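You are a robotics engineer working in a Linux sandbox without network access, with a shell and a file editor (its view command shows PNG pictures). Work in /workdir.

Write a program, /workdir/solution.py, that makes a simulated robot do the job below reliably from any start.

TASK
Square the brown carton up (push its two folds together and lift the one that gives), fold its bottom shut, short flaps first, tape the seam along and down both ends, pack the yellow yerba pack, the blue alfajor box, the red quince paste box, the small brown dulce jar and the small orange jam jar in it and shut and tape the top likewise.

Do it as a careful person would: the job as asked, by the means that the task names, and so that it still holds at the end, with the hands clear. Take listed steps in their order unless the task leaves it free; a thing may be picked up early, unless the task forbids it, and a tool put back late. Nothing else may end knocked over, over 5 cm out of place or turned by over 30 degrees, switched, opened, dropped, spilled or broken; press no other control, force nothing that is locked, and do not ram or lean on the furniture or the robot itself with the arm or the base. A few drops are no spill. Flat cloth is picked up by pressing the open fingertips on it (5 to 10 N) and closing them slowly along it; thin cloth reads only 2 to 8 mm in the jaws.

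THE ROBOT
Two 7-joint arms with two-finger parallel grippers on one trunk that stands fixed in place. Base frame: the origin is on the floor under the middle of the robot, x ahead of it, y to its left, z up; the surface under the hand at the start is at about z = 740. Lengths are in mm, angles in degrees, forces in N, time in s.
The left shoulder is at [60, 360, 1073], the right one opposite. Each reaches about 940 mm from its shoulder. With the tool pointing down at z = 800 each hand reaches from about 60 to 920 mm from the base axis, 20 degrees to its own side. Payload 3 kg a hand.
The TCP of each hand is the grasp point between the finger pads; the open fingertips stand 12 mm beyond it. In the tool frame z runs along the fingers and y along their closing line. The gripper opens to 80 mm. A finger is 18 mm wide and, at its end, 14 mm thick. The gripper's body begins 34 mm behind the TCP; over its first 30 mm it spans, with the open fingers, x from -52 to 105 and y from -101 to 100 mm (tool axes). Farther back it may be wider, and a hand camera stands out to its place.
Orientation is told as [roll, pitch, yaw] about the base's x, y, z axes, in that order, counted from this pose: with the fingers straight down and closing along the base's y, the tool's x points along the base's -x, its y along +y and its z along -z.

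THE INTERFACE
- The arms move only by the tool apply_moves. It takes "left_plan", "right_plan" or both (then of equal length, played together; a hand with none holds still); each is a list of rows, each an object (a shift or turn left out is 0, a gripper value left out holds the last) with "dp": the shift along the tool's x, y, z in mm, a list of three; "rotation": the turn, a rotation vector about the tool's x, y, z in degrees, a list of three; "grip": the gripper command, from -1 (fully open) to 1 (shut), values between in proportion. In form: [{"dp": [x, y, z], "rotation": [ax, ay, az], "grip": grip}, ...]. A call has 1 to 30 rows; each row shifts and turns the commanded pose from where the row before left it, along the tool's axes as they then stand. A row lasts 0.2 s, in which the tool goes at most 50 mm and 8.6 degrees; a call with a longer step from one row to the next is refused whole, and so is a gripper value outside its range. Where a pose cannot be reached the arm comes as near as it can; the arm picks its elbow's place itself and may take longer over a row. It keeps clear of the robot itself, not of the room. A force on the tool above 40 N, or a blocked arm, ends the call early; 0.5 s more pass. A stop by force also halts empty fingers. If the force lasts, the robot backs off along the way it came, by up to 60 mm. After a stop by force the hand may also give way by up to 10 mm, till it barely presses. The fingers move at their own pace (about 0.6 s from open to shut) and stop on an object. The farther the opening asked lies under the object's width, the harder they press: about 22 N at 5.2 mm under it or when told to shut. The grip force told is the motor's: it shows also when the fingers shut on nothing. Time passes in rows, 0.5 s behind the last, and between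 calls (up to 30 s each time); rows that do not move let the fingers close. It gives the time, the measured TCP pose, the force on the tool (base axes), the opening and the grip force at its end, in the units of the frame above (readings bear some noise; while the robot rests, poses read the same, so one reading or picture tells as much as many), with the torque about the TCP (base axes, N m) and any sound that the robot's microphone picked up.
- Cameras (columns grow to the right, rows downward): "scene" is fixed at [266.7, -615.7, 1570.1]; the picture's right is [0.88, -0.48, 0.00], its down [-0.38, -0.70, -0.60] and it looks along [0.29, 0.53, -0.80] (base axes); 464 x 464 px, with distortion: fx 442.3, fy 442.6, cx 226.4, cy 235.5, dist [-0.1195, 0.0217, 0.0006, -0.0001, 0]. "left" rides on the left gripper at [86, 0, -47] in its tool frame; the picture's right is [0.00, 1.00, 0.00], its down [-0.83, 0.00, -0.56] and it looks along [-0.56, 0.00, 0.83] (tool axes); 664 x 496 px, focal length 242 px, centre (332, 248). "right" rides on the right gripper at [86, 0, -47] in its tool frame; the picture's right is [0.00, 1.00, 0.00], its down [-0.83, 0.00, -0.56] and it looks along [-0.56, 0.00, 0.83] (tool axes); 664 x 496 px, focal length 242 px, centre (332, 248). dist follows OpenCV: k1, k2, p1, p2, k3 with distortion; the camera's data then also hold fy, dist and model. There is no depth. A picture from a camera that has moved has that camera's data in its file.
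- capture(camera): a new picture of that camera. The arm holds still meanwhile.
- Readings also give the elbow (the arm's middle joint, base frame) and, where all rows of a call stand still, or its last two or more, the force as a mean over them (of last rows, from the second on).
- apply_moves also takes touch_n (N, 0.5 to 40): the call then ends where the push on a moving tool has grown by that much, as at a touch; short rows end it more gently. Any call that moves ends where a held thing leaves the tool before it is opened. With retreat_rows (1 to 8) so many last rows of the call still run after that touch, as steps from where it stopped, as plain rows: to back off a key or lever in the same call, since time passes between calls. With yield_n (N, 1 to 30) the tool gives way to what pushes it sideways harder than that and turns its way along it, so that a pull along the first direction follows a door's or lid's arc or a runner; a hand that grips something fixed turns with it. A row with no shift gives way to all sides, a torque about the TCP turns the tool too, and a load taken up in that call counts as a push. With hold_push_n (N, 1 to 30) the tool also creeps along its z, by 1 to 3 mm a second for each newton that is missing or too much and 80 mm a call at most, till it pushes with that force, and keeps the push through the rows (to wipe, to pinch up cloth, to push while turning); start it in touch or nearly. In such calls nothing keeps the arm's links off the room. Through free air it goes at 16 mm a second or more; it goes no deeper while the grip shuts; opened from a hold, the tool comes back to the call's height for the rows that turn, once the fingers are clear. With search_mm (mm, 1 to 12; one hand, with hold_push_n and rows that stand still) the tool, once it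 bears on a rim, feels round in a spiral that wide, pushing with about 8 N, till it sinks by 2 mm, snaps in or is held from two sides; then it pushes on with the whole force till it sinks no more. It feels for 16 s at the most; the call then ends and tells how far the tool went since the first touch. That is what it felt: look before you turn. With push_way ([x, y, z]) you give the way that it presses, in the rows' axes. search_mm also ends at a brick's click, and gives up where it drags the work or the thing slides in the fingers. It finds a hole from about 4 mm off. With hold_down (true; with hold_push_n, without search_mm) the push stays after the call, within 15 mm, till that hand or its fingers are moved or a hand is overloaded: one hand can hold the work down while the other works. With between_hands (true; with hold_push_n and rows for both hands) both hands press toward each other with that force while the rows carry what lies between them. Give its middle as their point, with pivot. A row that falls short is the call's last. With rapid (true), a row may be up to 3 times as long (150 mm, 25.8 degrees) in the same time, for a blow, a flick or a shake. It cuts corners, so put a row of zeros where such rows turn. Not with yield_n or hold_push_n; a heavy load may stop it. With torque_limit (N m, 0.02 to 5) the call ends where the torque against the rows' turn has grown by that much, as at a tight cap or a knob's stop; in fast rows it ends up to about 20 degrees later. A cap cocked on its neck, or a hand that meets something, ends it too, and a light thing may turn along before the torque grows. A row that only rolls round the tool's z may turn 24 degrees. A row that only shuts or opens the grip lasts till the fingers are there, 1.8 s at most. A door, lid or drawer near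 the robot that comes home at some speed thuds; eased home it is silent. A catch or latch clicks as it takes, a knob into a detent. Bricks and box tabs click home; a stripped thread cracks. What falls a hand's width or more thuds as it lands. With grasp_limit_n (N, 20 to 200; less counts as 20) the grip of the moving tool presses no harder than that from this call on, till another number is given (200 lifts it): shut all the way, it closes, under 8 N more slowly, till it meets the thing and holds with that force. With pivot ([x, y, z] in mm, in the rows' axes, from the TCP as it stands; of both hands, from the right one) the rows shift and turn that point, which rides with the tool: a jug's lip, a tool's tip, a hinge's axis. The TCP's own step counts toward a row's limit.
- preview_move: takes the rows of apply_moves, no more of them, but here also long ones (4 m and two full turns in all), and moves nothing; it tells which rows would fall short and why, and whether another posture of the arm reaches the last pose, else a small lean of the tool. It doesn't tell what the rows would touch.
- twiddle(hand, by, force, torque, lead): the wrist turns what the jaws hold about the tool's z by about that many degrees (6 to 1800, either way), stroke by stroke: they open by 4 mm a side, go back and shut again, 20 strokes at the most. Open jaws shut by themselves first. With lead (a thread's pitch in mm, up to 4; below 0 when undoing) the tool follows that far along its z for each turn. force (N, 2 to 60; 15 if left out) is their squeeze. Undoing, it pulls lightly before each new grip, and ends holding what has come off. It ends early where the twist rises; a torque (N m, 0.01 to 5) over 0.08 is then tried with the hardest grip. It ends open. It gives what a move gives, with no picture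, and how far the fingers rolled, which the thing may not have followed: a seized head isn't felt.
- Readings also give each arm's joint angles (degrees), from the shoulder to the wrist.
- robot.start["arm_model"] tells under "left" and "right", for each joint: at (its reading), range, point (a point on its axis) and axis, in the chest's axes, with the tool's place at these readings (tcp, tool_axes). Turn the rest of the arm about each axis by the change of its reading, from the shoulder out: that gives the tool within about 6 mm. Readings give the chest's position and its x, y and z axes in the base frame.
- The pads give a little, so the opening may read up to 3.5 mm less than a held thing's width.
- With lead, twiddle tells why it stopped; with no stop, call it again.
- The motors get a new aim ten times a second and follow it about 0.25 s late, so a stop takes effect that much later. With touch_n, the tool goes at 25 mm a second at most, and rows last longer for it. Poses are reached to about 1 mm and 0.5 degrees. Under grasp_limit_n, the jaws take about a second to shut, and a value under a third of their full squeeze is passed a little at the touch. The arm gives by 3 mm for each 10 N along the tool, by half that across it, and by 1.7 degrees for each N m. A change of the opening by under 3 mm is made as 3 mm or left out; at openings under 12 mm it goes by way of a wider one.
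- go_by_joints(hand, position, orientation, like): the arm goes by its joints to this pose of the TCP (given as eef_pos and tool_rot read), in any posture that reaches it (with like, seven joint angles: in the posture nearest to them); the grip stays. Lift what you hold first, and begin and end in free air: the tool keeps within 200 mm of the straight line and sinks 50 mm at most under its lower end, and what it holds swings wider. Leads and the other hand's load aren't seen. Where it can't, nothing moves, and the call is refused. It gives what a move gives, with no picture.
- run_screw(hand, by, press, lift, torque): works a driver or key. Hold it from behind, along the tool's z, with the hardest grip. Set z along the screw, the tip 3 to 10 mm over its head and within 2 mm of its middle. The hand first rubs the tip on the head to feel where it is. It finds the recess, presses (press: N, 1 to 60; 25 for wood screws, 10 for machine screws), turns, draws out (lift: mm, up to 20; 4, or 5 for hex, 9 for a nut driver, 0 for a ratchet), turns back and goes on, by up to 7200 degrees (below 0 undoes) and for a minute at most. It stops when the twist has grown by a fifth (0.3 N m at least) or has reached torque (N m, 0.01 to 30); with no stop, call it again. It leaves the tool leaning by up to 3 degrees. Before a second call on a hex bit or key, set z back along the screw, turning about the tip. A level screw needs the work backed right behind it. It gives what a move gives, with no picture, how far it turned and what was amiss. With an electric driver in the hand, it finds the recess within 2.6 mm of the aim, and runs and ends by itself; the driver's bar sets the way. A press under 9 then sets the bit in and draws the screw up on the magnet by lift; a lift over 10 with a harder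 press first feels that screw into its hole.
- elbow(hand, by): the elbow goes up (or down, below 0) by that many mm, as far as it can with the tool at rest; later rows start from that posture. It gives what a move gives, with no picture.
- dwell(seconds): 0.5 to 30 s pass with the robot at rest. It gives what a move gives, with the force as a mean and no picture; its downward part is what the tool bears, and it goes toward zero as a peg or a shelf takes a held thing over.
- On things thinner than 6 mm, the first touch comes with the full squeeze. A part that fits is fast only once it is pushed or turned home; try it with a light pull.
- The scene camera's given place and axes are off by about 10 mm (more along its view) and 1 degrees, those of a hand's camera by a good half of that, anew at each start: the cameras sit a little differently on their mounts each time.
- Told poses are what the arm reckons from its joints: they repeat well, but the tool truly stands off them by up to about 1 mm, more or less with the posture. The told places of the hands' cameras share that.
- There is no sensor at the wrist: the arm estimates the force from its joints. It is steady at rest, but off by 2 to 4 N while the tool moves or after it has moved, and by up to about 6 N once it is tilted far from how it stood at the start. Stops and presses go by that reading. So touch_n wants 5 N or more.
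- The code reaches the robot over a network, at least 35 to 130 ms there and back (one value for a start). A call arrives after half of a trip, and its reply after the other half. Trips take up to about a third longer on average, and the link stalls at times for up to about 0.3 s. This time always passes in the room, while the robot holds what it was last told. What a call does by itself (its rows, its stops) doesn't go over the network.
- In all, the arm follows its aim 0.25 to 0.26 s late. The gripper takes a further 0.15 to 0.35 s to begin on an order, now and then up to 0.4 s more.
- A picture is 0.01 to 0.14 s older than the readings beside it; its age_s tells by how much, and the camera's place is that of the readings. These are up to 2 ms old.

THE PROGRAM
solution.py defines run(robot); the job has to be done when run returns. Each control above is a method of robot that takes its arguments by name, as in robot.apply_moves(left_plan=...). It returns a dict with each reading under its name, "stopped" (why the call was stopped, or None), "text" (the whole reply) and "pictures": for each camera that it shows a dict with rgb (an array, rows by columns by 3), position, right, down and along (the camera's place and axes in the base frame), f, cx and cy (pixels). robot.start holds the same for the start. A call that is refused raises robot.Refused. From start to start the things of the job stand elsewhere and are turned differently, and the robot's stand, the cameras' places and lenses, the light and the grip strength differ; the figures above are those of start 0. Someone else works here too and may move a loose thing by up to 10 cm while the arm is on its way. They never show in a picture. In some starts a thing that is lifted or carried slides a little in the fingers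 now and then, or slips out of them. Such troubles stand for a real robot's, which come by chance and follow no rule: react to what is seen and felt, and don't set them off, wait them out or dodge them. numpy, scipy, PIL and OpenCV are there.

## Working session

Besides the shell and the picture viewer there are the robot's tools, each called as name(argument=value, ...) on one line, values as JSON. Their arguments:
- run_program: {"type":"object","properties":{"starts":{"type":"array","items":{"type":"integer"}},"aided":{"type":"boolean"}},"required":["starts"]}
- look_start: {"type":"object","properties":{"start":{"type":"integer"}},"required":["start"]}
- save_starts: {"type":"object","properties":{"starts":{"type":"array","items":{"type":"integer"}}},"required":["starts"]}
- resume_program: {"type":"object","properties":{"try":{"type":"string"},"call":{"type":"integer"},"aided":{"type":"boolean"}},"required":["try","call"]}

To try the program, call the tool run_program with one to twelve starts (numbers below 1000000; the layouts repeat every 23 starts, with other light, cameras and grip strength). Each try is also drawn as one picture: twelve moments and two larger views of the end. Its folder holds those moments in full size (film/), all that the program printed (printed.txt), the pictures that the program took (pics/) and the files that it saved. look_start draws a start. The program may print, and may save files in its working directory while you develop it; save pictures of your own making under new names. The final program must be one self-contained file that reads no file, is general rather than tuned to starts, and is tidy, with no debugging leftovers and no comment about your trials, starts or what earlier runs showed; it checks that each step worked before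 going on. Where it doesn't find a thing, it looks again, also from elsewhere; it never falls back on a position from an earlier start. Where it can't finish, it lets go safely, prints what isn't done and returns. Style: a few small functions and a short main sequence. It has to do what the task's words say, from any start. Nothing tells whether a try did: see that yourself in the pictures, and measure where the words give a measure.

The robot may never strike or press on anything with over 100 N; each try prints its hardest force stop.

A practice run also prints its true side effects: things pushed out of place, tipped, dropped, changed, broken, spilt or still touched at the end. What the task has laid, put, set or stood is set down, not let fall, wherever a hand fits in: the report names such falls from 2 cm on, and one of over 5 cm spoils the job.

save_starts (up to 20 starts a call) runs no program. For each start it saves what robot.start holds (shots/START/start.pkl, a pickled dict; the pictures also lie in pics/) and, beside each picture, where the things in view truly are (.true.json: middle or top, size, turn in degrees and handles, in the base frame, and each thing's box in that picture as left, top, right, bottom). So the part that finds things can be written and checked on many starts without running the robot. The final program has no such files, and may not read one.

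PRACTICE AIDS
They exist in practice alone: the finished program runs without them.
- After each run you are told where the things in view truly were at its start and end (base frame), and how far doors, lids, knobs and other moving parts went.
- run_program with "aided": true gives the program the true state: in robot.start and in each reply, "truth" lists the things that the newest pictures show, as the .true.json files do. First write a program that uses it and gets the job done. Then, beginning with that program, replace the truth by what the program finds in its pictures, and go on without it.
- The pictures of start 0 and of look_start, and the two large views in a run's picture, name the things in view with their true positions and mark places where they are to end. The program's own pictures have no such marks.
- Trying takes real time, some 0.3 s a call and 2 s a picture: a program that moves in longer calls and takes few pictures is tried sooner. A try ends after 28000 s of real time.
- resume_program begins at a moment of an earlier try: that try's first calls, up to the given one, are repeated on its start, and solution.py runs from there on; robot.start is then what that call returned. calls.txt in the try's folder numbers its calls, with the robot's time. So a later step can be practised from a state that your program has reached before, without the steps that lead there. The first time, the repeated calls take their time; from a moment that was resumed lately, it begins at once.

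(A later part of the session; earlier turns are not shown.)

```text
truly, at the start (base frame, mm): brown carton middle [645.0, -177.0, 742.0], turned -79.0 degrees; yellow yerba pack middle [752.0, 158.0, 775.0], turned -121.0 degrees; brown carton inside top [601.0, -185.0, 823.0], turned -79.0 degrees; blue alfajor box middle [831.0, 111.0, 771.0], turned -121.0 degrees; red quince paste box middle [636.0, 227.0, 767.0], turned -121.0 degrees; small brown dulce jar middle [714.0, 241.0, 779.0], turned -121.0 degrees; small orange jam jar middle [661.0, 152.0, 779.0], turned -121.0 degrees; brown carton back bottom flap middle [586.0, -351.0, 751.0], turned to 0.0 degrees (shut 90.0, open 0.0); brown carton back wall middle [675.0, -333.0, 751.0], turned to 178.0 degrees (shut 90.0, open 0.0); brown carton front bottom flap middle [555.0, -194.0, 742.0], turned to 0.0 degrees (shut 90.0, open 0.0); brown carton left bottom flap middle [551.0, -154.0, 748.0], turned to 0.0 degrees (shut 90.0, open 0.0); brown carton left wall middle [637.0, -137.0, 748.0], turned to 2.0 degrees (shut 90.0, open 0.0); brown carton back top flap middle [765.0, -316.0, 751.0], turned to 0.0 degrees (shut 90.0, open 0.0); brown carton front top flap middle [734.0, -159.0, 742.0], turned to 0.0 degrees (shut 90.0, open 0.0); brown carton left top flap middle [723.0, -120.0, 748.0], turned to 0.0 degrees (shut 90.0, open 0.0); green parts tray middle [741.0, 165.0, 746.0], turned -121.0 degrees
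truly, at the end (base frame, mm): brown carton middle [536.0, -118.0, 792.0], turned 26.0 degrees; brown carton right top flap middle [648.0, -157.0, 839.0], turned to 89.8 degrees (shut 90.0, open 0.0); brown carton left top flap middle [501.0, -224.0, 839.0], turned to 89.8 degrees (shut 90.0, open 0.0); brown carton front top flap middle [554.0, -155.0, 843.0], turned to 90.1 degrees (shut 90.0, open 0.0); brown carton back top flap middle [595.0, -226.0, 843.0], turned to 90.0 degrees (shut 90.0, open 0.0); brown carton right wall middle [684.0, -138.0, 792.0], turned to 87.6 degrees (shut 90.0, open 0.0); brown carton left wall middle [465.0, -244.0, 792.0], turned to 87.6 degrees (shut 90.0, open 0.0); brown carton back wall middle [613.0, -263.0, 792.0], turned to 92.4 degrees (shut 90.0, open 0.0); green parts tray middle [741.0, 165.0, 746.0], turned -121.0 degrees; red tape gun middle [639.0, -631.0, 769.0], turned 0.0 degrees
truly, parts that move: brown carton back bottom flap turns from 90 (shut) to 0 (open) degrees: 0 at the start, 0 to 90.2 on the way, 90 at the end; brown carton back wall turns from 90 (shut) to 0 (open) degrees: 178 at the start, 45.6 to 178 on the way, 92.4 at the end; brown carton front bottom flap turns from 90 (shut) to 0 (open) degrees: 0 at the start, -0.3 to 90.3 on the way, 90 at the end; brown carton left bottom flap turns from 90 (shut) to 0 (open) degrees: 0 at the start, 0 to 165 on the way, 89.7 at the end; brown carton left wall turns from 90 (shut) to 0 (open) degrees: 2 at the start, 2 to 134.4 on the way, 87.6 at the end; brown carton back top flap turns from 90 (shut) to 0 (open) degrees: 0 at the start, -66.6 to 90 on the way, 90 at the end; brown carton front top flap turns from 90 (shut) to 0 (open) degrees: 0 at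 the start, -65.4 to 90.2 on the way, 90.1 at the end; brown carton left top flap turns from 90 (shut) to 0 (open) degrees: 0 at the start, -0.9 to 100.1 on the way, 89.8 at the end
The carton is packed and taped.

start 5005: the program ran to its end; ended at 1133 s after 703 calls; force stops 0; side effects: none; picture: runs/113_start5005/film.png
truly, at the start (base frame, mm): brown carton middle [587.0, -199.0, 742.0], turned -96.0 degrees; yellow yerba pack middle [553.0, 86.0, 775.0], turned -77.0 degrees; brown carton inside top [542.0, -195.0, 823.0], turned -96.0 degrees; blue alfajor box middle [643.0, 107.0, 771.0], turned -77.0 degrees; red quince paste box middle [421.0, 56.0, 767.0], turned -77.0 degrees; small brown dulce jar middle [468.0, 120.0, 779.0], turned -77.0 degrees; small orange jam jar middle [491.0, 19.0, 779.0], turned -77.0 degrees; brown carton back wall middle [570.0, -358.0, 751.0], turned to 178.0 degrees (shut 90.0, open 0.0); brown carton back bottom flap middle [479.0, -349.0, 751.0], turned to 0.0 degrees (shut 90.0, open 0.0); brown carton back top flap middle [661.0, -368.0, 751.0], turned to 0.0 degrees (shut 90.0, open 0.0); red tape gun middle [550.0, -625.0, 769.0], turned 19.0 degrees; brown carton front bottom flap middle [496.0, -190.0, 742.0], turned to 0.0 degrees (shut 90.0, open 0.0); brown carton front top flap middle [677.0, -209.0, 742.0], turned to 0.0 degrees (shut 90.0, open 0.0); brown carton left wall middle [591.0, -159.0, 748.0], turned to 2.0 degrees (shut 90.0, open 0.0); green parts tray middle [540.0, 83.0, 746.0], turned -77.0 degrees; brown carton left bottom flap middle [504.0, -151.0, 748.0], turned to 0.0 degrees (shut 90.0, open 0.0)
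truly, at the end (base frame, mm): brown carton middle [518.0, -143.0, 792.0], turned 27.0 degrees; brown carton right top flap middle [631.0, -178.0, 839.0], turned to 89.8 degrees (shut 90.0, open 0.0); brown carton left top flap middle [485.0, -250.0, 839.0], turned to 89.8 degrees (shut 90.0, open 0.0); brown carton front top flap middle [537.0, -179.0, 843.0], turned to 90.1 degrees (shut 90.0, open 0.0); brown carton back top flap middle [580.0, -249.0, 843.0], turned to 89.9 degrees (shut 90.0, open 0.0); brown carton right wall middle [667.0, -158.0, 792.0], turned to 87.6 degrees (shut 90.0, open 0.0); brown carton left wall middle [450.0, -271.0, 792.0], turned to 87.6 degrees (shut 90.0, open 0.0); brown carton back wall middle [599.0, -285.0, 792.0], turned to 92.4 degrees (shut 90.0, open 0.0); green parts tray middle [540.0, 83.0, 746.0], turned -77.0 degrees; red tape gun middle [558.0, -625.0, 769.0], turned 20.0 degrees; carton leaflet middle [874.0, -201.0, 873.0], turned -90.0 degrees
truly, parts that move: brown carton back wall turns from 90 (shut) to 0 (open) degrees: 178 at the start, 46 to 178 on the way, 92.4 at the end; brown carton back bottom flap turns from 90 (shut) to 0 (open) degrees: 0 at the start, 0 to 90.3 on the way, 90 at the end; brown carton back top flap turns from 90 (shut) to 0 (open) degrees: 0 at the start, -66.3 to 90 on the way, 89.9 at the end; brown carton front bottom flap turns from 90 (shut) to 0 (open) degrees: 0 at the start, 0 to 90.3 on the way, 90 at the end; brown carton front top flap turns from 90 (shut) to 0 (open) degrees: 0 at the start, -64.4 to 90.1 on the way, 90.1 at the end; brown carton left wall turns from 90 (shut) to 0 (open) degrees: 2 at the start, 2 to 134 on the way, 87.6 at the end; brown carton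 left bottom flap turns from 90 (shut) to 0 (open) degrees: 0 at the start, 0 to 165.2 on the way, 89.7 at the end; brown carton left top flap turns from 90 (shut) to 0 (open) degrees: 0 at the start, 0 to 99.4 on the way, 89.8 at the end
Trying to tape the bottom: stopped in row 18 (right hand): the held thing left the tool; the commanded pose is now the measured one.
The carton is packed and taped.

start 5006: the program ran to its end; ended at 1093 s after 643 calls; force stops 0; side effects: none; picture: runs/113_start5006/film.png
truly, at the start (base frame, mm): brown carton middle [577.0, -167.0, 742.0], turned -92.0 degrees; yellow yerba pack middle [550.0, 122.0, 775.0], turned 83.0 degrees; brown carton inside top [532.0, -165.0, 823.0], turned -92.0 degrees; blue alfajor box middle [459.0, 133.0, 771.0], turned 83.0 degrees; red quince paste box middle [684.0, 106.0, 767.0], turned 83.0 degrees; small brown dulce jar middle [618.0, 61.0, 779.0], turned 83.0 degrees; small orange jam jar middle [631.0, 165.0, 779.0], turned 83.0 degrees; brown carton back bottom flap middle [481.0, -324.0, 751.0], turned to 0.0 degrees (shut 90.0, open 0.0); green parts tray middle [563.0, 120.0, 746.0], turned 83.0 degrees; brown carton back wall middle [572.0, -327.0, 751.0], turned to 178.0 degrees (shut 90.0, open 0.0); brown carton front bottom flap middle [485.0, -164.0, 742.0], turned to 0.0 degrees (shut 90.0, open 0.0); brown carton left bottom flap middle [490.0, -124.0, 748.0], turned to 0.0 degrees (shut 90.0, open 0.0); brown carton left wall middle [578.0, -127.0, 748.0], turned to 2.0 degrees (shut 90.0, open 0.0); brown carton back top flap middle [663.0, -329.0, 751.0], turned to 0.0 degrees (shut 90.0, open 0.0); brown carton front top flap middle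 [668.0, -169.0, 742.0], turned to 0.0 degrees (shut 90.0, open 0.0); brown carton left top flap middle [665.0, -129.0, 748.0], turned to 0.0 degrees (shut 90.0, open 0.0)
truly, at the end (base frame, mm): brown carton middle [495.0, -95.0, 792.0], turned 34.0 degrees; brown carton right top flap middle [612.0, -117.0, 839.0], turned to 89.8 degrees (shut 90.0, open 0.0); brown carton left top flap middle [475.0, -205.0, 839.0], turned to 89.8 degrees (shut 90.0, open 0.0); brown carton front top flap middle [518.0, -129.0, 843.0], turned to 90.1 degrees (shut 90.0, open 0.0); brown carton back top flap middle [569.0, -193.0, 843.0], turned to 90.0 degrees (shut 90.0, open 0.0); brown carton left wall middle [443.0, -229.0, 792.0], turned to 87.6 degrees (shut 90.0, open 0.0); brown carton right wall middle [644.0, -93.0, 792.0], turned to 87.6 degrees (shut 90.0, open 0.0); green parts tray middle [563.0, 121.0, 746.0], turned 83.0 degrees; brown carton back wall middle [592.0, -227.0, 792.0], turned to 92.4 degrees (shut 90.0, open 0.0); red tape gun middle [540.0, -606.0, 769.0], turned -16.0 degrees
truly, parts that move: brown carton back bottom flap turns from 90 (shut) to 0 (open) degrees: 0 at the start, 0 to 90.3 on the way, 90 at the end; brown carton back wall turns from 90 (shut) to 0 (open) degrees: 178 at the start, 45.6 to 178 on the way, 92.4 at the end; brown carton front bottom flap turns from 90 (shut) to 0 (open) degrees: 0 at the start, -0.2 to 90.3 on the way, 90 at the end; brown carton left bottom flap turns from 90 (shut) to 0 (open) degrees: 0 at the start, 0 to 164.7 on the way, 89.7 at the end; brown carton left wall turns from 90 (shut) to 0 (open) degrees: 2 at the start, 2 to 134.4 on the way, 87.6 at the end; brown carton back top flap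 turns from 90 (shut) to 0 (open) degrees: 0 at the start, -67 to 90 on the way, 90 at the end; brown carton front top flap turns from 90 (shut) to 0 (open) degrees: 0 at the start, -65 to 90.1 on the way, 90.1 at the end; brown carton left top flap turns from 90 (shut) to 0 (open) degrees: 0 at the start, 0 to 99.7 on the way, 89.8 at the end
The carton is packed and taped.

start 5007: the program ran to its end; ended at 1111 s after 650 calls; force stops 0; side effects: none; picture: runs/113_start5007/film.png
truly, at the start (base frame, mm): brown carton middle [663.0, -274.0, 742.0], turned -64.0 degrees; yellow yerba pack middle [664.0, 43.0, 775.0], turned 180.0 degrees; brown carton inside top [623.0, -293.0, 823.0], turned -64.0 degrees; blue alfajor box middle [664.0, -49.0, 771.0], turned 180.0 degrees; red quince paste box middle [664.0, 178.0, 767.0], turned 180.0 degrees; small brown dulce jar middle [716.0, 118.0, 779.0], turned 180.0 degrees; small orange jam jar middle [612.0, 118.0, 779.0], turned 180.0 degrees; green parts tray middle [664.0, 56.0, 746.0], turned 180.0 degrees; brown carton back bottom flap middle [651.0, -457.0, 751.0], turned to 0.0 degrees (shut 90.0, open 0.0); brown carton front bottom flap middle [581.0, -314.0, 742.0], turned to 0.0 degrees (shut 90.0, open 0.0); brown carton left bottom flap middle [567.0, -276.0, 748.0], turned to 0.0 degrees (shut 90.0, open 0.0); brown carton back wall middle [733.0, -417.0, 751.0], turned to 178.0 degrees (shut 90.0, open 0.0); brown carton left wall middle [646.0, -238.0, 748.0], turned to 2.0 degrees (shut 90.0, open 0.0); red tape gun middle [674.0, -646.0, 769.0], turned 8.0 degrees
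truly, at the end (base frame, mm): brown carton middle [501.0, -169.0, 792.0], turned 28.0 degrees; brown carton right top flap middle [615.0, -203.0, 839.0], turned to 89.7 degrees (shut 90.0, open 0.0); brown carton left top flap middle [470.0, -277.0, 839.0], turned to 89.7 degrees (shut 90.0, open 0.0); brown carton front top flap middle [520.0, -205.0, 843.0], turned to 90.0 degrees (shut 90.0, open 0.0); brown carton back top flap middle [565.0, -275.0, 843.0], turned to 90.0 degrees (shut 90.0, open 0.0); brown carton right wall middle [650.0, -183.0, 792.0], turned to 87.6 degrees (shut 90.0, open 0.0); brown carton left wall middle [435.0, -298.0, 792.0], turned to 87.6 degrees (shut 90.0, open 0.0); brown carton back wall middle [584.0, -311.0, 792.0], turned to 92.4 degrees (shut 90.0, open 0.0); green parts tray middle [664.0, 56.0, 746.0], turned 180.0 degrees; red tape gun middle [676.0, -644.0, 769.0], turned 8.0 degrees
truly, parts that move: brown carton back bottom flap turns from 90 (shut) to 0 (open) degrees: 0 at the start, 0 to 90.3 on the way, 90 at the end; brown carton front bottom flap turns from 90 (shut) to 0 (open) degrees: 0 at the start, -0.1 to 90.3 on the way, 90 at the end; brown carton left bottom flap turns from 90 (shut) to 0 (open) degrees: 0 at the start, 0 to 164.9 on the way, 89.7 at the end; brown carton back wall turns from 90 (shut) to 0 (open) degrees: 178 at the start, 45.6 to 178 on the way, 92.4 at the end; brown carton left wall turns from 90 (shut) to 0 (open) degrees: 2 at the start, 2 to 134.4 on the way, 87.6 at the end; brown carton back top flap turns from 90 (shut) to 0 (open) degrees: 0 at the start, -67.3 to 90 on the way, 90 at the end; brown carton front top flap turns from 90 (shut) to 0 (open) degrees: 0 at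 the start, -65.3 to 90.1 on the way, 90 at the end; brown carton left top flap turns from 90 (shut) to 0 (open) degrees: 0 at the start, 0 to 99.8 on the way, 89.7 at the end
The carton is packed and taped.

start 5008: the program ran to its end; ended at 1163 s after 741 calls; force stops 0; side effects: none; picture: runs/113_start5008/film.png
truly, at the start (base frame, mm): brown carton middle [474.0, -175.0, 742.0], turned -94.0 degrees; yellow yerba pack middle [486.0, 148.0, 775.0], turned 109.0 degrees; brown carton inside top [429.0, -172.0, 823.0], turned -94.0 degrees; blue alfajor box middle [399.0, 118.0, 771.0], turned 109.0 degrees; red quince paste box middle [614.0, 192.0, 767.0], turned 109.0 degrees; small brown dulce jar middle [574.0, 123.0, 779.0], turned 109.0 degrees; small orange jam jar middle [540.0, 221.0, 779.0], turned 109.0 degrees; green parts tray middle [499.0, 152.0, 746.0], turned 109.0 degrees; carton leaflet middle [724.0, -236.0, 873.0], turned -89.0 degrees; brown carton left top flap middle [564.0, -141.0, 748.0], turned to 0.0 degrees (shut 90.0, open 0.0); brown carton left wall middle [476.0, -135.0, 748.0], turned to 2.0 degrees (shut 90.0, open 0.0); brown carton front top flap middle [565.0, -181.0, 742.0], turned to 0.0 degrees (shut 90.0, open 0.0); brown carton back top flap middle [555.0, -341.0, 751.0], turned to 0.0 degrees (shut 90.0, open 0.0); brown carton back wall middle [463.0, -335.0, 751.0], turned to 178.0 degrees (shut 90.0, open 0.0); brown carton left bottom flap middle [389.0, -129.0, 748.0], turned to 0.0 degrees (shut 90.0, open 0.0); brown carton front bottom flap middle [383.0, -169.0, 742.0], turned to 0.0 degrees (shut 90.0, open 0.0)
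truly, at the end (base frame, mm): brown carton middle [390.0, -90.0, 792.0], turned 49.0 degrees; brown carton right top flap middle [509.0, -81.0, 839.0], turned to 90.0 degrees (shut 90.0, open 0.0); brown carton left top flap middle [400.0, -202.0, 839.0], turned to 90.0 degrees (shut 90.0, open 0.0); brown carton right wall middle [534.0, -49.0, 792.0], turned to 87.6 degrees (shut 90.0, open 0.0); brown carton left wall middle [374.0, -233.0, 792.0], turned to 87.6 degrees (shut 90.0, open 0.0); brown carton front top flap middle [421.0, -117.0, 843.0], turned to 90.3 degrees (shut 90.0, open 0.0); brown carton back top flap middle [487.0, -166.0, 843.0], turned to 90.2 degrees (shut 90.0, open 0.0); green parts tray middle [499.0, 152.0, 746.0], turned 109.0 degrees; brown carton back wall middle [518.0, -193.0, 792.0], turned to 92.4 degrees (shut 90.0, open 0.0); red tape gun middle [401.0, -551.0, 769.0], turned -16.0 degrees; carton leaflet middle [724.0, -236.0, 873.0], turned -89.0 degrees
truly, parts that move: brown carton left top flap turns from 90 (shut) to 0 (open) degrees: 0 at the start, -1.5 to 98.4 on the way, 90 at the end; brown carton left wall turns from 90 (shut) to 0 (open) degrees: 2 at the start, 2 to 134 on the way, 87.6 at the end; brown carton front top flap turns from 90 (shut) to 0 (open) degrees: 0 at the start, -66.2 to 90.3 on the way, 90.3 at the end; brown carton back top flap turns from 90 (shut) to 0 (open) degrees: 0 at the start, -66.1 to 90.2 on the way, 90.2 at the end; brown carton back wall turns from 90 (shut) to 0 (open) degrees: 178 at the start, 46 to 178 on the way, 92.4 at the end; brown carton left bottom flap turns from 90 (shut) to 0 (open) degrees: 0 at the start, 0 to 165.8 on the way, 89.7 at the end; brown carton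 front bottom flap turns from 90 (shut) to 0 (open) degrees: 0 at the start, -0.1 to 90.3 on the way, 90 at the end; brown carton back bottom flap turns from 90 (shut) to 0 (open) degrees: 0 at the start, 0 to 90.3 on the way, 90 at the end
Trying to tape the top: stopped in row 4 (right hand): the held thing left the tool; the commanded pose is now the measured one.
The carton is packed and taped.

start 5009: the program ran to its end; ended at 1081 s after 660 calls; force stops 0; side effects: none; picture: runs/113_start5009/film.png
truly, at the start (base frame, mm): brown carton middle [564.0, -245.0, 742.0], turned -81.0 degrees; yellow yerba pack middle [733.0, 24.0, 775.0], turned 90.0 degrees; brown carton inside top [519.0, -252.0, 823.0], turned -81.0 degrees; blue alfajor box middle [641.0, 24.0, 771.0], turned 90.0 degrees; red quince paste box middle [868.0, 23.0, 767.0], turned 90.0 degrees; small brown dulce jar middle [808.0, -28.0, 779.0], turned 90.0 degrees; small orange jam jar middle [808.0, 76.0, 779.0], turned 90.0 degrees; brown carton left bottom flap middle [471.0, -219.0, 748.0], turned to 0.0 degrees (shut 90.0, open 0.0); brown carton front bottom flap middle [473.0, -259.0, 742.0], turned to 0.0 degrees (shut 90.0, open 0.0); brown carton left wall middle [557.0, -205.0, 748.0], turned to 2.0 degrees (shut 90.0, open 0.0); brown carton back bottom flap middle [498.0, -417.0, 751.0], turned to 0.0 degrees (shut 90.0, open 0.0); brown carton back wall middle [588.0, -403.0, 751.0], turned to 178.0 degrees (shut 90.0, open 0.0); brown carton left top flap middle [644.0, -192.0, 748.0], turned to 0.0 degrees (shut 90.0, open 0.0); brown carton front top flap middle [654.0, -231.0, 742.0], turned to 0.0 degrees (shut 90.0, open 0.0); brown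 carton back top flap middle [678.0, -389.0, 751.0], turned to 0.0 degrees (shut 90.0, open 0.0); green parts tray middle [746.0, 24.0, 746.0], turned 90.0 degrees
truly, at the end (base frame, mm): brown carton middle [516.0, -152.0, 792.0], turned 28.0 degrees; brown carton right top flap middle [630.0, -186.0, 839.0], turned to 89.8 degrees (shut 90.0, open 0.0); brown carton left top flap middle [485.0, -260.0, 839.0], turned to 89.7 degrees (shut 90.0, open 0.0); brown carton front top flap middle [535.0, -188.0, 843.0], turned to 90.0 degrees (shut 90.0, open 0.0); brown carton back top flap middle [579.0, -257.0, 843.0], turned to 90.0 degrees (shut 90.0, open 0.0); brown carton left wall middle [450.0, -280.0, 792.0], turned to 87.6 degrees (shut 90.0, open 0.0); brown carton right wall middle [665.0, -165.0, 792.0], turned to 87.6 degrees (shut 90.0, open 0.0); brown carton back wall middle [599.0, -293.0, 792.0], turned to 92.4 degrees (shut 90.0, open 0.0); green parts tray middle [733.0, 25.0, 746.0], turned 91.0 degrees; red tape gun middle [576.0, -721.0, 769.0], turned 1.0 degrees
truly, parts that move: brown carton left bottom flap turns from 90 (shut) to 0 (open) degrees: 0 at the start, 0 to 165 on the way, 89.7 at the end; brown carton front bottom flap turns from 90 (shut) to 0 (open) degrees: 0 at the start, 0 to 90.3 on the way, 90 at the end; brown carton left wall turns from 90 (shut) to 0 (open) degrees: 2 at the start, 2 to 134.3 on the way, 87.6 at the end; brown carton back bottom flap turns from 90 (shut) to 0 (open) degrees: 0 at the start, 0 to 90.3 on the way, 90 at the end; brown carton back wall turns from 90 (shut) to 0 (open) degrees: 178 at the start, 45.7 to 178 on the way, 92.4 at the end; brown carton left top flap turns from 90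 (shut) to 0 (open) degrees: 0 at the start, -0.7 to 99.7 on the way, 89.7 at the end; brown carton front top flap turns from 90 (shut) to 0 (open) degrees: 0 at the start, -64.5 to 90.1 on the way, 90 at the end; brown carton back top flap turns from 90 (shut) to 0 (open) degrees: 0 at the start, -66.6 to 90 on the way, 90 at the end
The carton is packed and taped.

start 5010: the program ran to its end; ended at 1051 s after 630 calls; force stops 0; side effects: none; picture: runs/113_start5010/film.png
truly, at the start (base frame, mm): brown carton middle [651.0, -203.0, 742.0], turned -90.0 degrees; yellow yerba pack middle [669.0, 169.0, 775.0], turned 13.0 degrees; brown carton inside top [606.0, -203.0, 823.0], turned -90.0 degrees; blue alfajor box middle [648.0, 258.0, 771.0], turned 13.0 degrees; red quince paste box middle [700.0, 37.0, 767.0], turned 13.0 degrees; small brown dulce jar middle [636.0, 83.0, 779.0], turned 13.0 degrees; small orange jam jar middle [737.0, 108.0, 779.0], turned 13.0 degrees; green parts tray middle [672.0, 156.0, 746.0], turned 13.0 degrees; brown carton back bottom flap middle [561.0, -363.0, 751.0], turned to 0.0 degrees (shut 90.0, open 0.0); brown carton back wall middle [652.0, -363.0, 751.0], turned to 178.0 degrees (shut 90.0, open 0.0); brown carton right bottom flap middle [565.0, -403.0, 745.0], turned to -0.0 degrees (shut 90.0, open 0.0); brown carton right wall middle [653.0, -403.0, 745.0], turned to 2.0 degrees (shut 90.0, open 0.0); brown carton front bottom flap middle [560.0, -204.0, 742.0], turned to 0.0 degrees (shut 90.0, open 0.0); brown carton back top flap middle [744.0, -362.0, 751.0], turned to 0.0 degrees (shut 90.0, open 0.0); brown carton left bottom flap middle [563.0, -163.0, 748.0], turned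 to 0.0 degrees (shut 90.0, open 0.0); brown carton left wall middle [651.0, -163.0, 748.0], turned to 2.0 degrees (shut 90.0, open 0.0)
truly, at the end (base frame, mm): brown carton middle [513.0, -117.0, 792.0], turned 30.0 degrees; brown carton right top flap middle [628.0, -147.0, 839.0], turned to 89.8 degrees (shut 90.0, open 0.0); brown carton left top flap middle [486.0, -226.0, 839.0], turned to 89.8 degrees (shut 90.0, open 0.0); brown carton front top flap middle [534.0, -152.0, 843.0], turned to 90.1 degrees (shut 90.0, open 0.0); brown carton back top flap middle [581.0, -220.0, 843.0], turned to 90.0 degrees (shut 90.0, open 0.0); brown carton right wall middle [663.0, -125.0, 792.0], turned to 87.6 degrees (shut 90.0, open 0.0); brown carton left wall middle [452.0, -247.0, 792.0], turned to 87.6 degrees (shut 90.0, open 0.0); brown carton back wall middle [601.0, -255.0, 792.0], turned to 92.4 degrees (shut 90.0, open 0.0); green parts tray middle [672.0, 156.0, 746.0], turned 13.0 degrees; red tape gun middle [631.0, -586.0, 769.0], turned 0.0 degrees
truly, parts that move: brown carton back bottom flap turns from 90 (shut) to 0 (open) degrees: 0 at the start, 0 to 90.3 on the way, 90 at the end; brown carton back wall turns from 90 (shut) to 0 (open) degrees: 178 at the start, 45.8 to 178 on the way, 92.4 at the end; brown carton right bottom flap turns from 90 (shut) to 0 (open) degrees: -0 at the start, -0 to 165.1 on the way, 89.7 at the end; brown carton right wall turns from 90 (shut) to 0 (open) degrees: 2 at the start, 2 to 134.2 on the way, 87.6 at the end; brown carton front bottom flap turns from 90 (shut) to 0 (open) degrees: 0 at the start, -0.2 to 90.3 on the way, 90 at the end; brown carton back top flap turns from 90 (shut) to 0 (open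) degrees: 0 at the start, -66.3 to 90 on the way, 90 at the end; brown carton left bottom flap turns from 90 (shut) to 0 (open) degrees: 0 at the start, 0 to 165.2 on the way, 89.7 at the end; brown carton left wall turns from 90 (shut) to 0 (open) degrees: 2 at the start, 2 to 134.2 on the way, 87.6 at the end
The carton is packed and taped.

start 5011: the program ran to its end; ended at 1040 s after 622 calls; force stops 0; side effects: none; picture: runs/113_start5011/film.png
truly, at the start (base frame, mm): brown carton middle [617.0, -158.0, 742.0], turned -88.0 degrees; yellow yerba pack middle [669.0, 173.0, 775.0], turned 56.0 degrees; brown carton inside top [572.0, -160.0, 823.0], turned -88.0 degrees; blue alfajor box middle [592.0, 224.0, 771.0], turned 56.0 degrees; red quince paste box middle [780.0, 97.0, 767.0], turned 56.0 degrees; small brown dulce jar middle [702.0, 87.0, 779.0], turned 56.0 degrees; small orange jam jar middle [760.0, 174.0, 779.0], turned 56.0 degrees; green parts tray middle [679.0, 165.0, 746.0], turned 56.0 degrees; brown carton back bottom flap middle [532.0, -321.0, 751.0], turned to 0.0 degrees (shut 90.0, open 0.0); brown carton back wall middle [623.0, -318.0, 751.0], turned to 178.0 degrees (shut 90.0, open 0.0); brown carton front bottom flap middle [525.0, -162.0, 742.0], turned to 0.0 degrees (shut 90.0, open 0.0); brown carton left bottom flap middle [528.0, -121.0, 748.0], turned to 0.0 degrees (shut 90.0, open 0.0); brown carton left wall middle [615.0, -118.0, 748.0], turned to 2.0 degrees (shut 90.0, open 0.0); brown carton back top flap middle [715.0, -314.0, 751.0], turned to 0.0 degrees (shut 90.0, open 0.0); brown carton front top flap middle [708.0, -154.0, 742.0], turned to 0.0 degrees (shut 90.0,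 open 0.0); brown carton left top flap middle [702.0, -114.0, 748.0], turned to 0.0 degrees (shut 90.0, open 0.0)
truly, at the end (base frame, mm): brown carton middle [480.0, -71.0, 792.0], turned 37.0 degrees; brown carton left top flap middle [466.0, -182.0, 839.0], turned to 89.8 degrees (shut 90.0, open 0.0); brown carton right top flap middle [598.0, -88.0, 839.0], turned to 89.8 degrees (shut 90.0, open 0.0); brown carton back top flap middle [559.0, -166.0, 843.0], turned to 90.1 degrees (shut 90.0, open 0.0); brown carton left wall middle [434.0, -208.0, 792.0], turned to 87.6 degrees (shut 90.0, open 0.0); brown carton front top flap middle [505.0, -104.0, 843.0], turned to 90.1 degrees (shut 90.0, open 0.0); brown carton right wall middle [630.0, -62.0, 792.0], turned to 87.6 degrees (shut 90.0, open 0.0); brown carton back wall middle [584.0, -199.0, 792.0], turned to 92.4 degrees (shut 90.0, open 0.0); green parts tray middle [679.0, 165.0, 746.0], turned 56.0 degrees; red tape gun middle [606.0, -535.0, 769.0], turned 14.0 degrees
truly, parts that move: brown carton back bottom flap turns from 90 (shut) to 0 (open) degrees: 0 at the start, 0 to 90.2 on the way, 90 at the end; brown carton back wall turns from 90 (shut) to 0 (open) degrees: 178 at the start, 45.9 to 178 on the way, 92.4 at the end; brown carton front bottom flap turns from 90 (shut) to 0 (open) degrees: 0 at the start, -0.5 to 90.3 on the way, 90 at the end; brown carton left bottom flap turns from 90 (shut) to 0 (open) degrees: 0 at the start, 0 to 164.6 on the way, 89.7 at the end; brown carton left wall turns from 90 (shut) to 0 (open) degrees: 2 at the start, 2 to 134.1 on the way, 87.6 at the end; brown carton back top flap turns from 90 (shut) to 0 (open) degrees: 0 at the start, -66.1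 to 90.1 on the way, 90.1 at the end; brown carton front top flap turns from 90 (shut) to 0 (open) degrees: 0 at the start, -65 to 90.1 on the way, 90.1 at the end; brown carton left top flap turns from 90 (shut) to 0 (open) degrees: 0 at the start, 0 to 99.3 on the way, 89.8 at the end
The carton is packed and taped.

start 5012: the program ran to its end; ended at 1048 s after 596 calls; force stops 0; side effects: none; picture: runs/113_start5012/film.png
truly, at the start (base frame, mm): brown carton middle [669.0, -41.0, 742.0], turned -96.0 degrees; yellow yerba pack middle [826.0, 294.0, 775.0], turned 8.0 degrees; brown carton inside top [625.0, -37.0, 823.0], turned -96.0 degrees; blue alfajor box middle [813.0, 385.0, 771.0], turned 8.0 degrees; red quince paste box middle [846.0, 160.0, 767.0], turned 8.0 degrees; small brown dulce jar middle [786.0, 212.0, 779.0], turned 8.0 degrees; small orange jam jar middle [888.0, 227.0, 779.0], turned 8.0 degrees; brown carton back bottom flap middle [563.0, -191.0, 751.0], turned to 0.0 degrees (shut 90.0, open 0.0); brown carton back wall middle [654.0, -200.0, 751.0], turned to 178.0 degrees (shut 90.0, open 0.0); brown carton front bottom flap middle [578.0, -32.0, 742.0], turned to 0.0 degrees (shut 90.0, open 0.0); brown carton left bottom flap middle [586.0, 7.0, 748.0], turned to 0.0 degrees (shut 90.0, open 0.0); brown carton left wall middle [673.0, -1.0, 748.0], turned to 2.0 degrees (shut 90.0, open 0.0); brown carton back top flap middle [745.0, -209.0, 751.0], turned to 0.0 degrees (shut 90.0, open 0.0); brown carton front top flap middle [760.0, -50.0, 742.0], turned to 0.0 degrees (shut 90.0, open 0.0); brown carton left top flap middle [760.0, -9.0, 748.0], turned to 0.0 degrees (shut 90.0, open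 0.0); green parts tray middle [828.0, 281.0, 746.0], turned 8.0 degrees
truly, at the end (base frame, mm): brown carton middle [555.0, -104.0, 792.0], turned 23.0 degrees; brown carton left top flap middle [515.0, -209.0, 839.0], turned to 89.9 degrees (shut 90.0, open 0.0); brown carton right top flap middle [665.0, -147.0, 839.0], turned to 89.9 degrees (shut 90.0, open 0.0); brown carton back top flap middle [610.0, -214.0, 843.0], turned to 90.1 degrees (shut 90.0, open 0.0); brown carton front top flap middle [571.0, -141.0, 843.0], turned to 90.2 degrees (shut 90.0, open 0.0); brown carton left wall middle [478.0, -227.0, 792.0], turned to 87.6 degrees (shut 90.0, open 0.0); brown carton right wall middle [702.0, -129.0, 792.0], turned to 87.6 degrees (shut 90.0, open 0.0); brown carton back wall middle [626.0, -252.0, 792.0], turned to 92.4 degrees (shut 90.0, open 0.0); red tape gun middle [721.0, -454.0, 769.0], turned -20.0 degrees; green parts tray middle [828.0, 281.0, 746.0], turned 8.0 degrees
truly, parts that move: brown carton back bottom flap turns from 90 (shut) to 0 (open) degrees: 0 at the start, 0 to 90.2 on the way, 90 at the end; brown carton back wall turns from 90 (shut) to 0 (open) degrees: 178 at the start, 45.8 to 178 on the way, 92.4 at the end; brown carton front bottom flap turns from 90 (shut) to 0 (open) degrees: 0 at the start, -0.2 to 90.3 on the way, 90 at the end; brown carton left bottom flap turns from 90 (shut) to 0 (open) degrees: 0 at the start, 0 to 165.2 on the way, 89.7 at the end; brown carton left wall turns from 90 (shut) to 0 (open) degrees: 2 at the start, 2 to 134.2 on the way, 87.6 at the end; brown carton back top flap turns from 90 (shut) to 0 (open) degrees: 0 at the start, -66.5 to 90.1 on the way, 90.1 at the end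; brown carton front top flap turns from 90 (shut) to 0 (open) degrees: 0 at the start, -65 to 90.2 on the way, 90.2 at the end; brown carton left top flap turns from 90 (shut) to 0 (open) degrees: 0 at the start, 0 to 99.1 on the way, 89.9 at the end
The carton is packed and taped.
```

```bash
cd /workdir/dev; md5sum /workdir/solution.py; cat vf.py; python3 vf.py /tmp/v2.png '113_*'; python3 -c "from PIL import Image; print(Image.open('/tmp/v2.png').size)"
```

```text
dd3768620254ae2d43cd679788e43bb6  /workdir/solution.py
import sys,glob,json,os,numpy as np
from PIL import Image,ImageDraw
ds=sorted(sum([glob.glob(f'/workdir/runs/{p}') for p in sys.argv[2:]],[]))
S=210
W=Image.new('RGB',(S*10,S*((len(ds)+1)//2)))
for k,d in enumerate(ds):
    P=[(int(os.path.basename(f).split('_')[0]),f.split('_')[-1][:-4],f) for f in glob.glob(d+'/pics/*.png') if 'scene' not in f]
    P.sort(); P=[p for p in P if p[0]>0]; C=[int(l.split()[0]) for l in open(d+'/calls.txt') if 'capture' in l]; assert len(C)==len(P),(len(C),len(P))
    pairs=[i for i in range(len(P)-1) if P[i][1]=='left' and P[i+1][1]=='right' and C[i+1]==C[i]+1]
    inpair=set(pairs)|{i+1 for i in pairs}
    singles=[i for i in range(len(P)) if i not in inpair]
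    firstL=[i for i in singles if P[i][1]=='left'][0]
    guns=[i for i in singles if P[i][1]=='right' and i<firstL]
    after=[i for i in pairs if i>guns[-1]]
    b=after[1]
    lastL=[i for i in singles if P[i][1]=='left'][-1]
    pk=[i for i in pairs if i>lastL][0]
    t=pairs[-1]
    for c,i in enumerate((b,b+1,pk,t,t+1)):
        im=Image.open(P[i][2]).convert('RGB'); im=im.crop((142,60,522,440)) if c==2 else im.crop((182,110,482,410))
        im=im.resize((S,S),Image.LANCZOS)
        if c!=2: im=im.rotate(180)
        if c==0: ImageDraw.Draw(im).text((3,3),d.split('start')[-1],fill='cyan')
        W.paste(im,(((k%2)*5+c)*S,(k//2)*S))
W.save(sys.argv[1])
(2100, 1260)
```

View /tmp/v2.png

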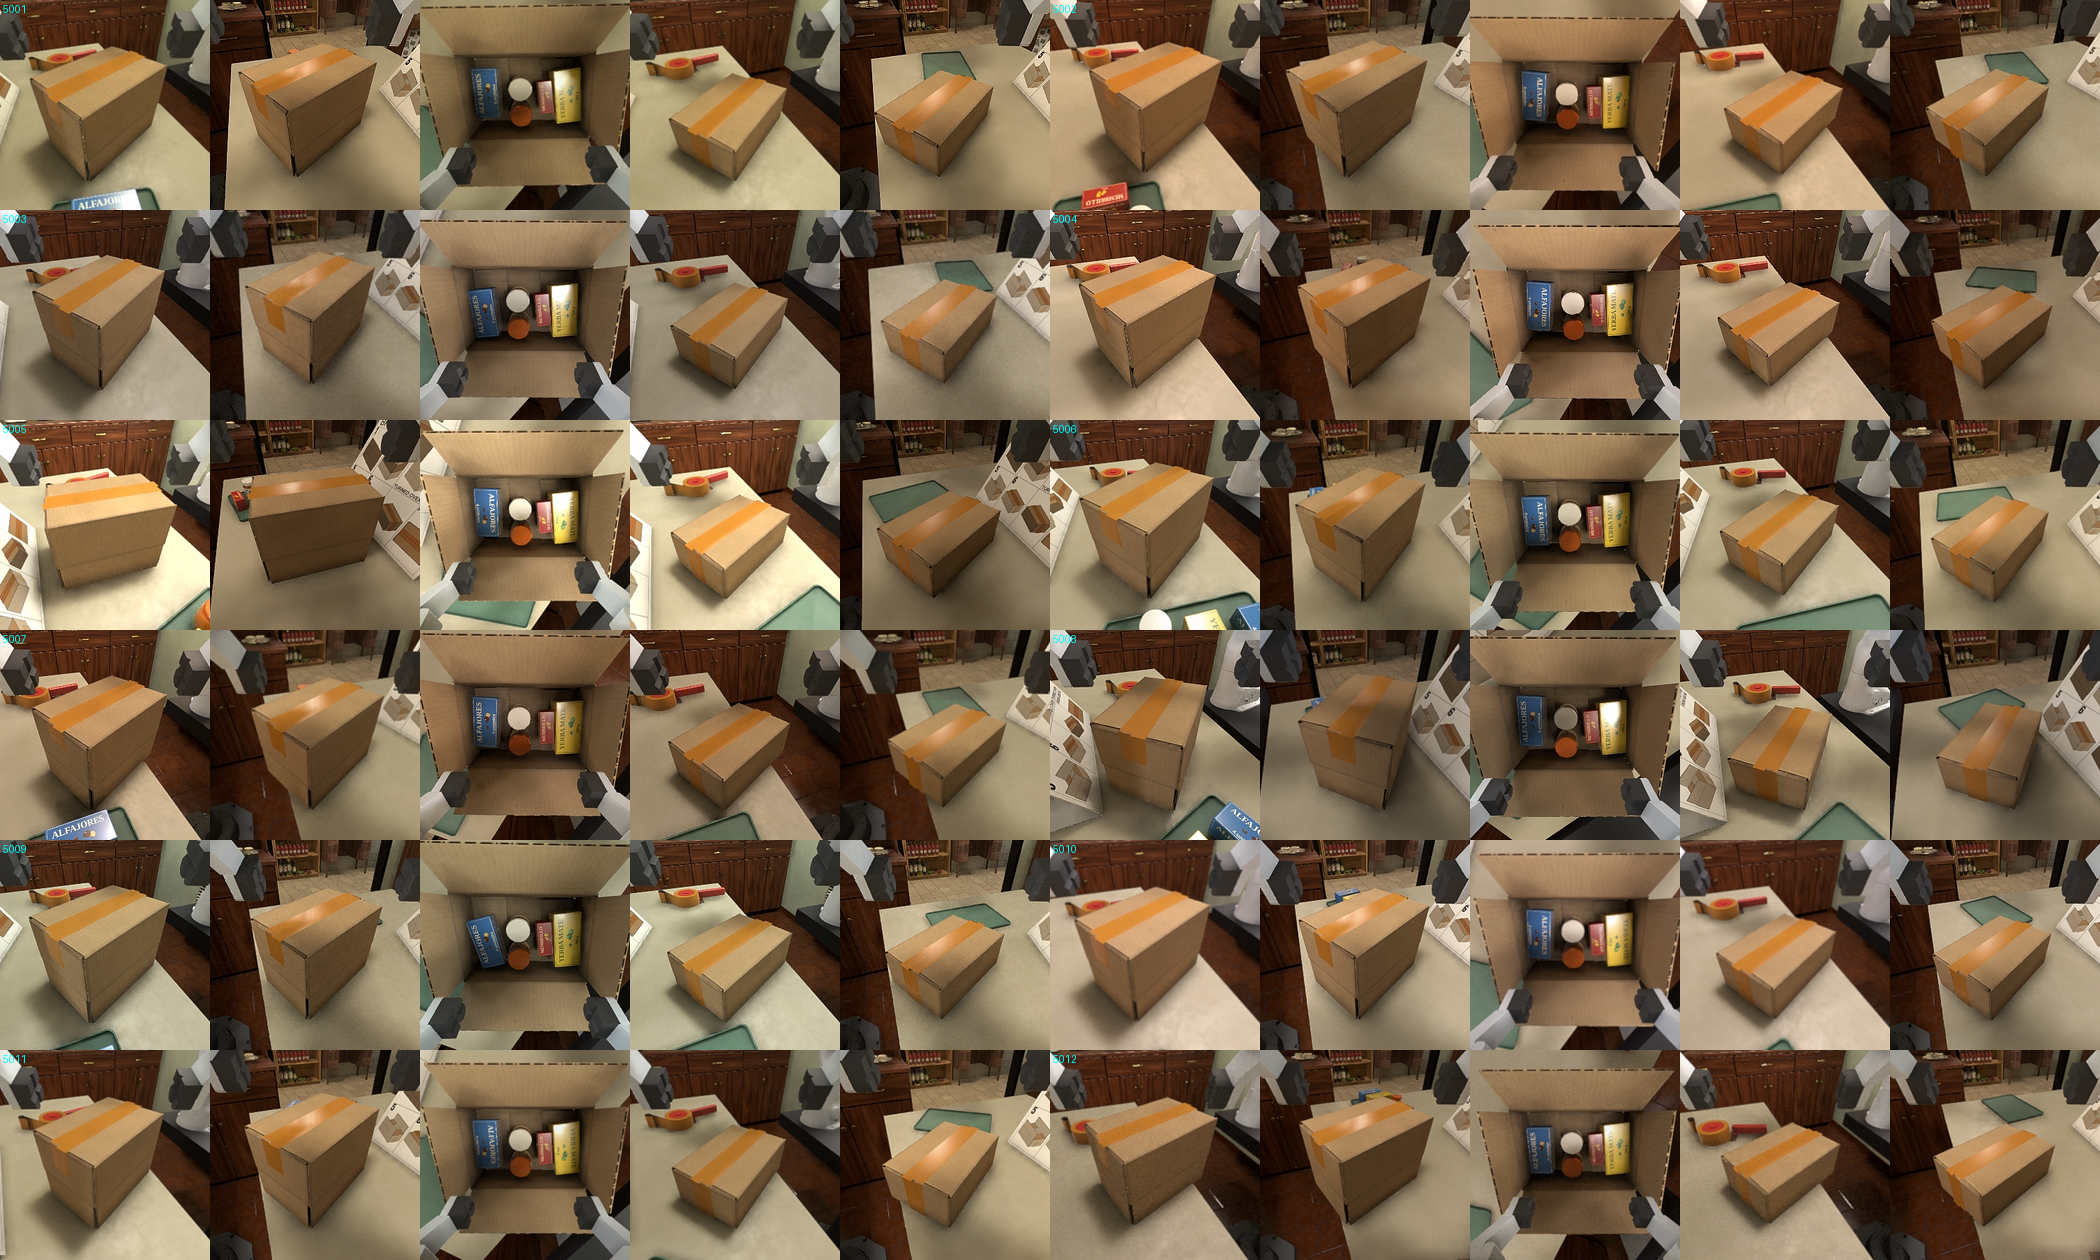

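```bash
cd /workdir; ls runs/113_start5005/pics/*.png | xargs -n1 basename | tr '\n' ' '; echo; grep -c . runs/113_start5005/calls.txt; grep capture runs/113_start5005/calls.txt | awk '{printf "%s ", $1}'
```

```text
000_left.png 000_right.png 000_scene.png 007_left.png 008_right.png 019_left.png 020_right.png 030_left.png 031_right.png 042_left.png 043_right.png 051_left.png 052_right.png 058_left.png 059_right.png 070_left.png 071_right.png 080_left.png 081_right.png 096_left.png 098_right.png 106_left.png 107_right.png 123_left.png 124_right.png 132_left.png 133_right.png 152_left.png 153_right.png 164_left.png 165_right.png 191_left.png 192_right.png 201_left.png 202_right.png 218_left.png 219_right.png 229_left.png 230_right.png 244_left.png 245_right.png 254_left.png 255_right.png 267_left.png 268_right.png 273_right.png 288_left.png 289_right.png 329_left.png 330_right.png 335_left.png 336_right.png 346_left.png 347_right.png 356_left.png 357_right.png 365_left.png 366_right.png 376_left.png 377_right.png 384_left.png 385_right.png 390_left.png 391_right.png 397_right.png 418_left.png 419_right.png 433_left.png 434_right.png 442_left.png 443_right.png 465_left.png 466_right.png 474_left.png 475_right.png 489_left.png 490_right.png 497_left.png 498_right.png 508_left.png 509_right.png 514_left.png 532_left.png 533_right.png 541_left.png 570_left.png 571_right.png 579_left.png 597_left.png 598_right.png 608_left.png 628_left.png 629_right.png 640_left.png 660_left.png 661_right.png 668_left.png 669_right.png 677_left.png 678_right.png 703_left.png 704_right.png 709_right.png 722_left.png 723_right.png 759_left.png 760_right.png 
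703
6 7 16 17 25 26 35 36 43 44 49 50 59 60 67 68 81 82 89 90 103 104 111 112 128 129 138 139 162 163 172 173 187 188 197 198 211 212 220 221 232 233 238 251 252 289 290 295 296 305 306 315 316 324 325 334 335 342 343 348 349 354 374 375 388 389 397 398 419 420 427 428 442 443 450 451 460 461 466 483 484 492 519 520 528 545 546 556 575 576 587 606 607 614 615 623 624 648 649 654 666 667 702 703 
```

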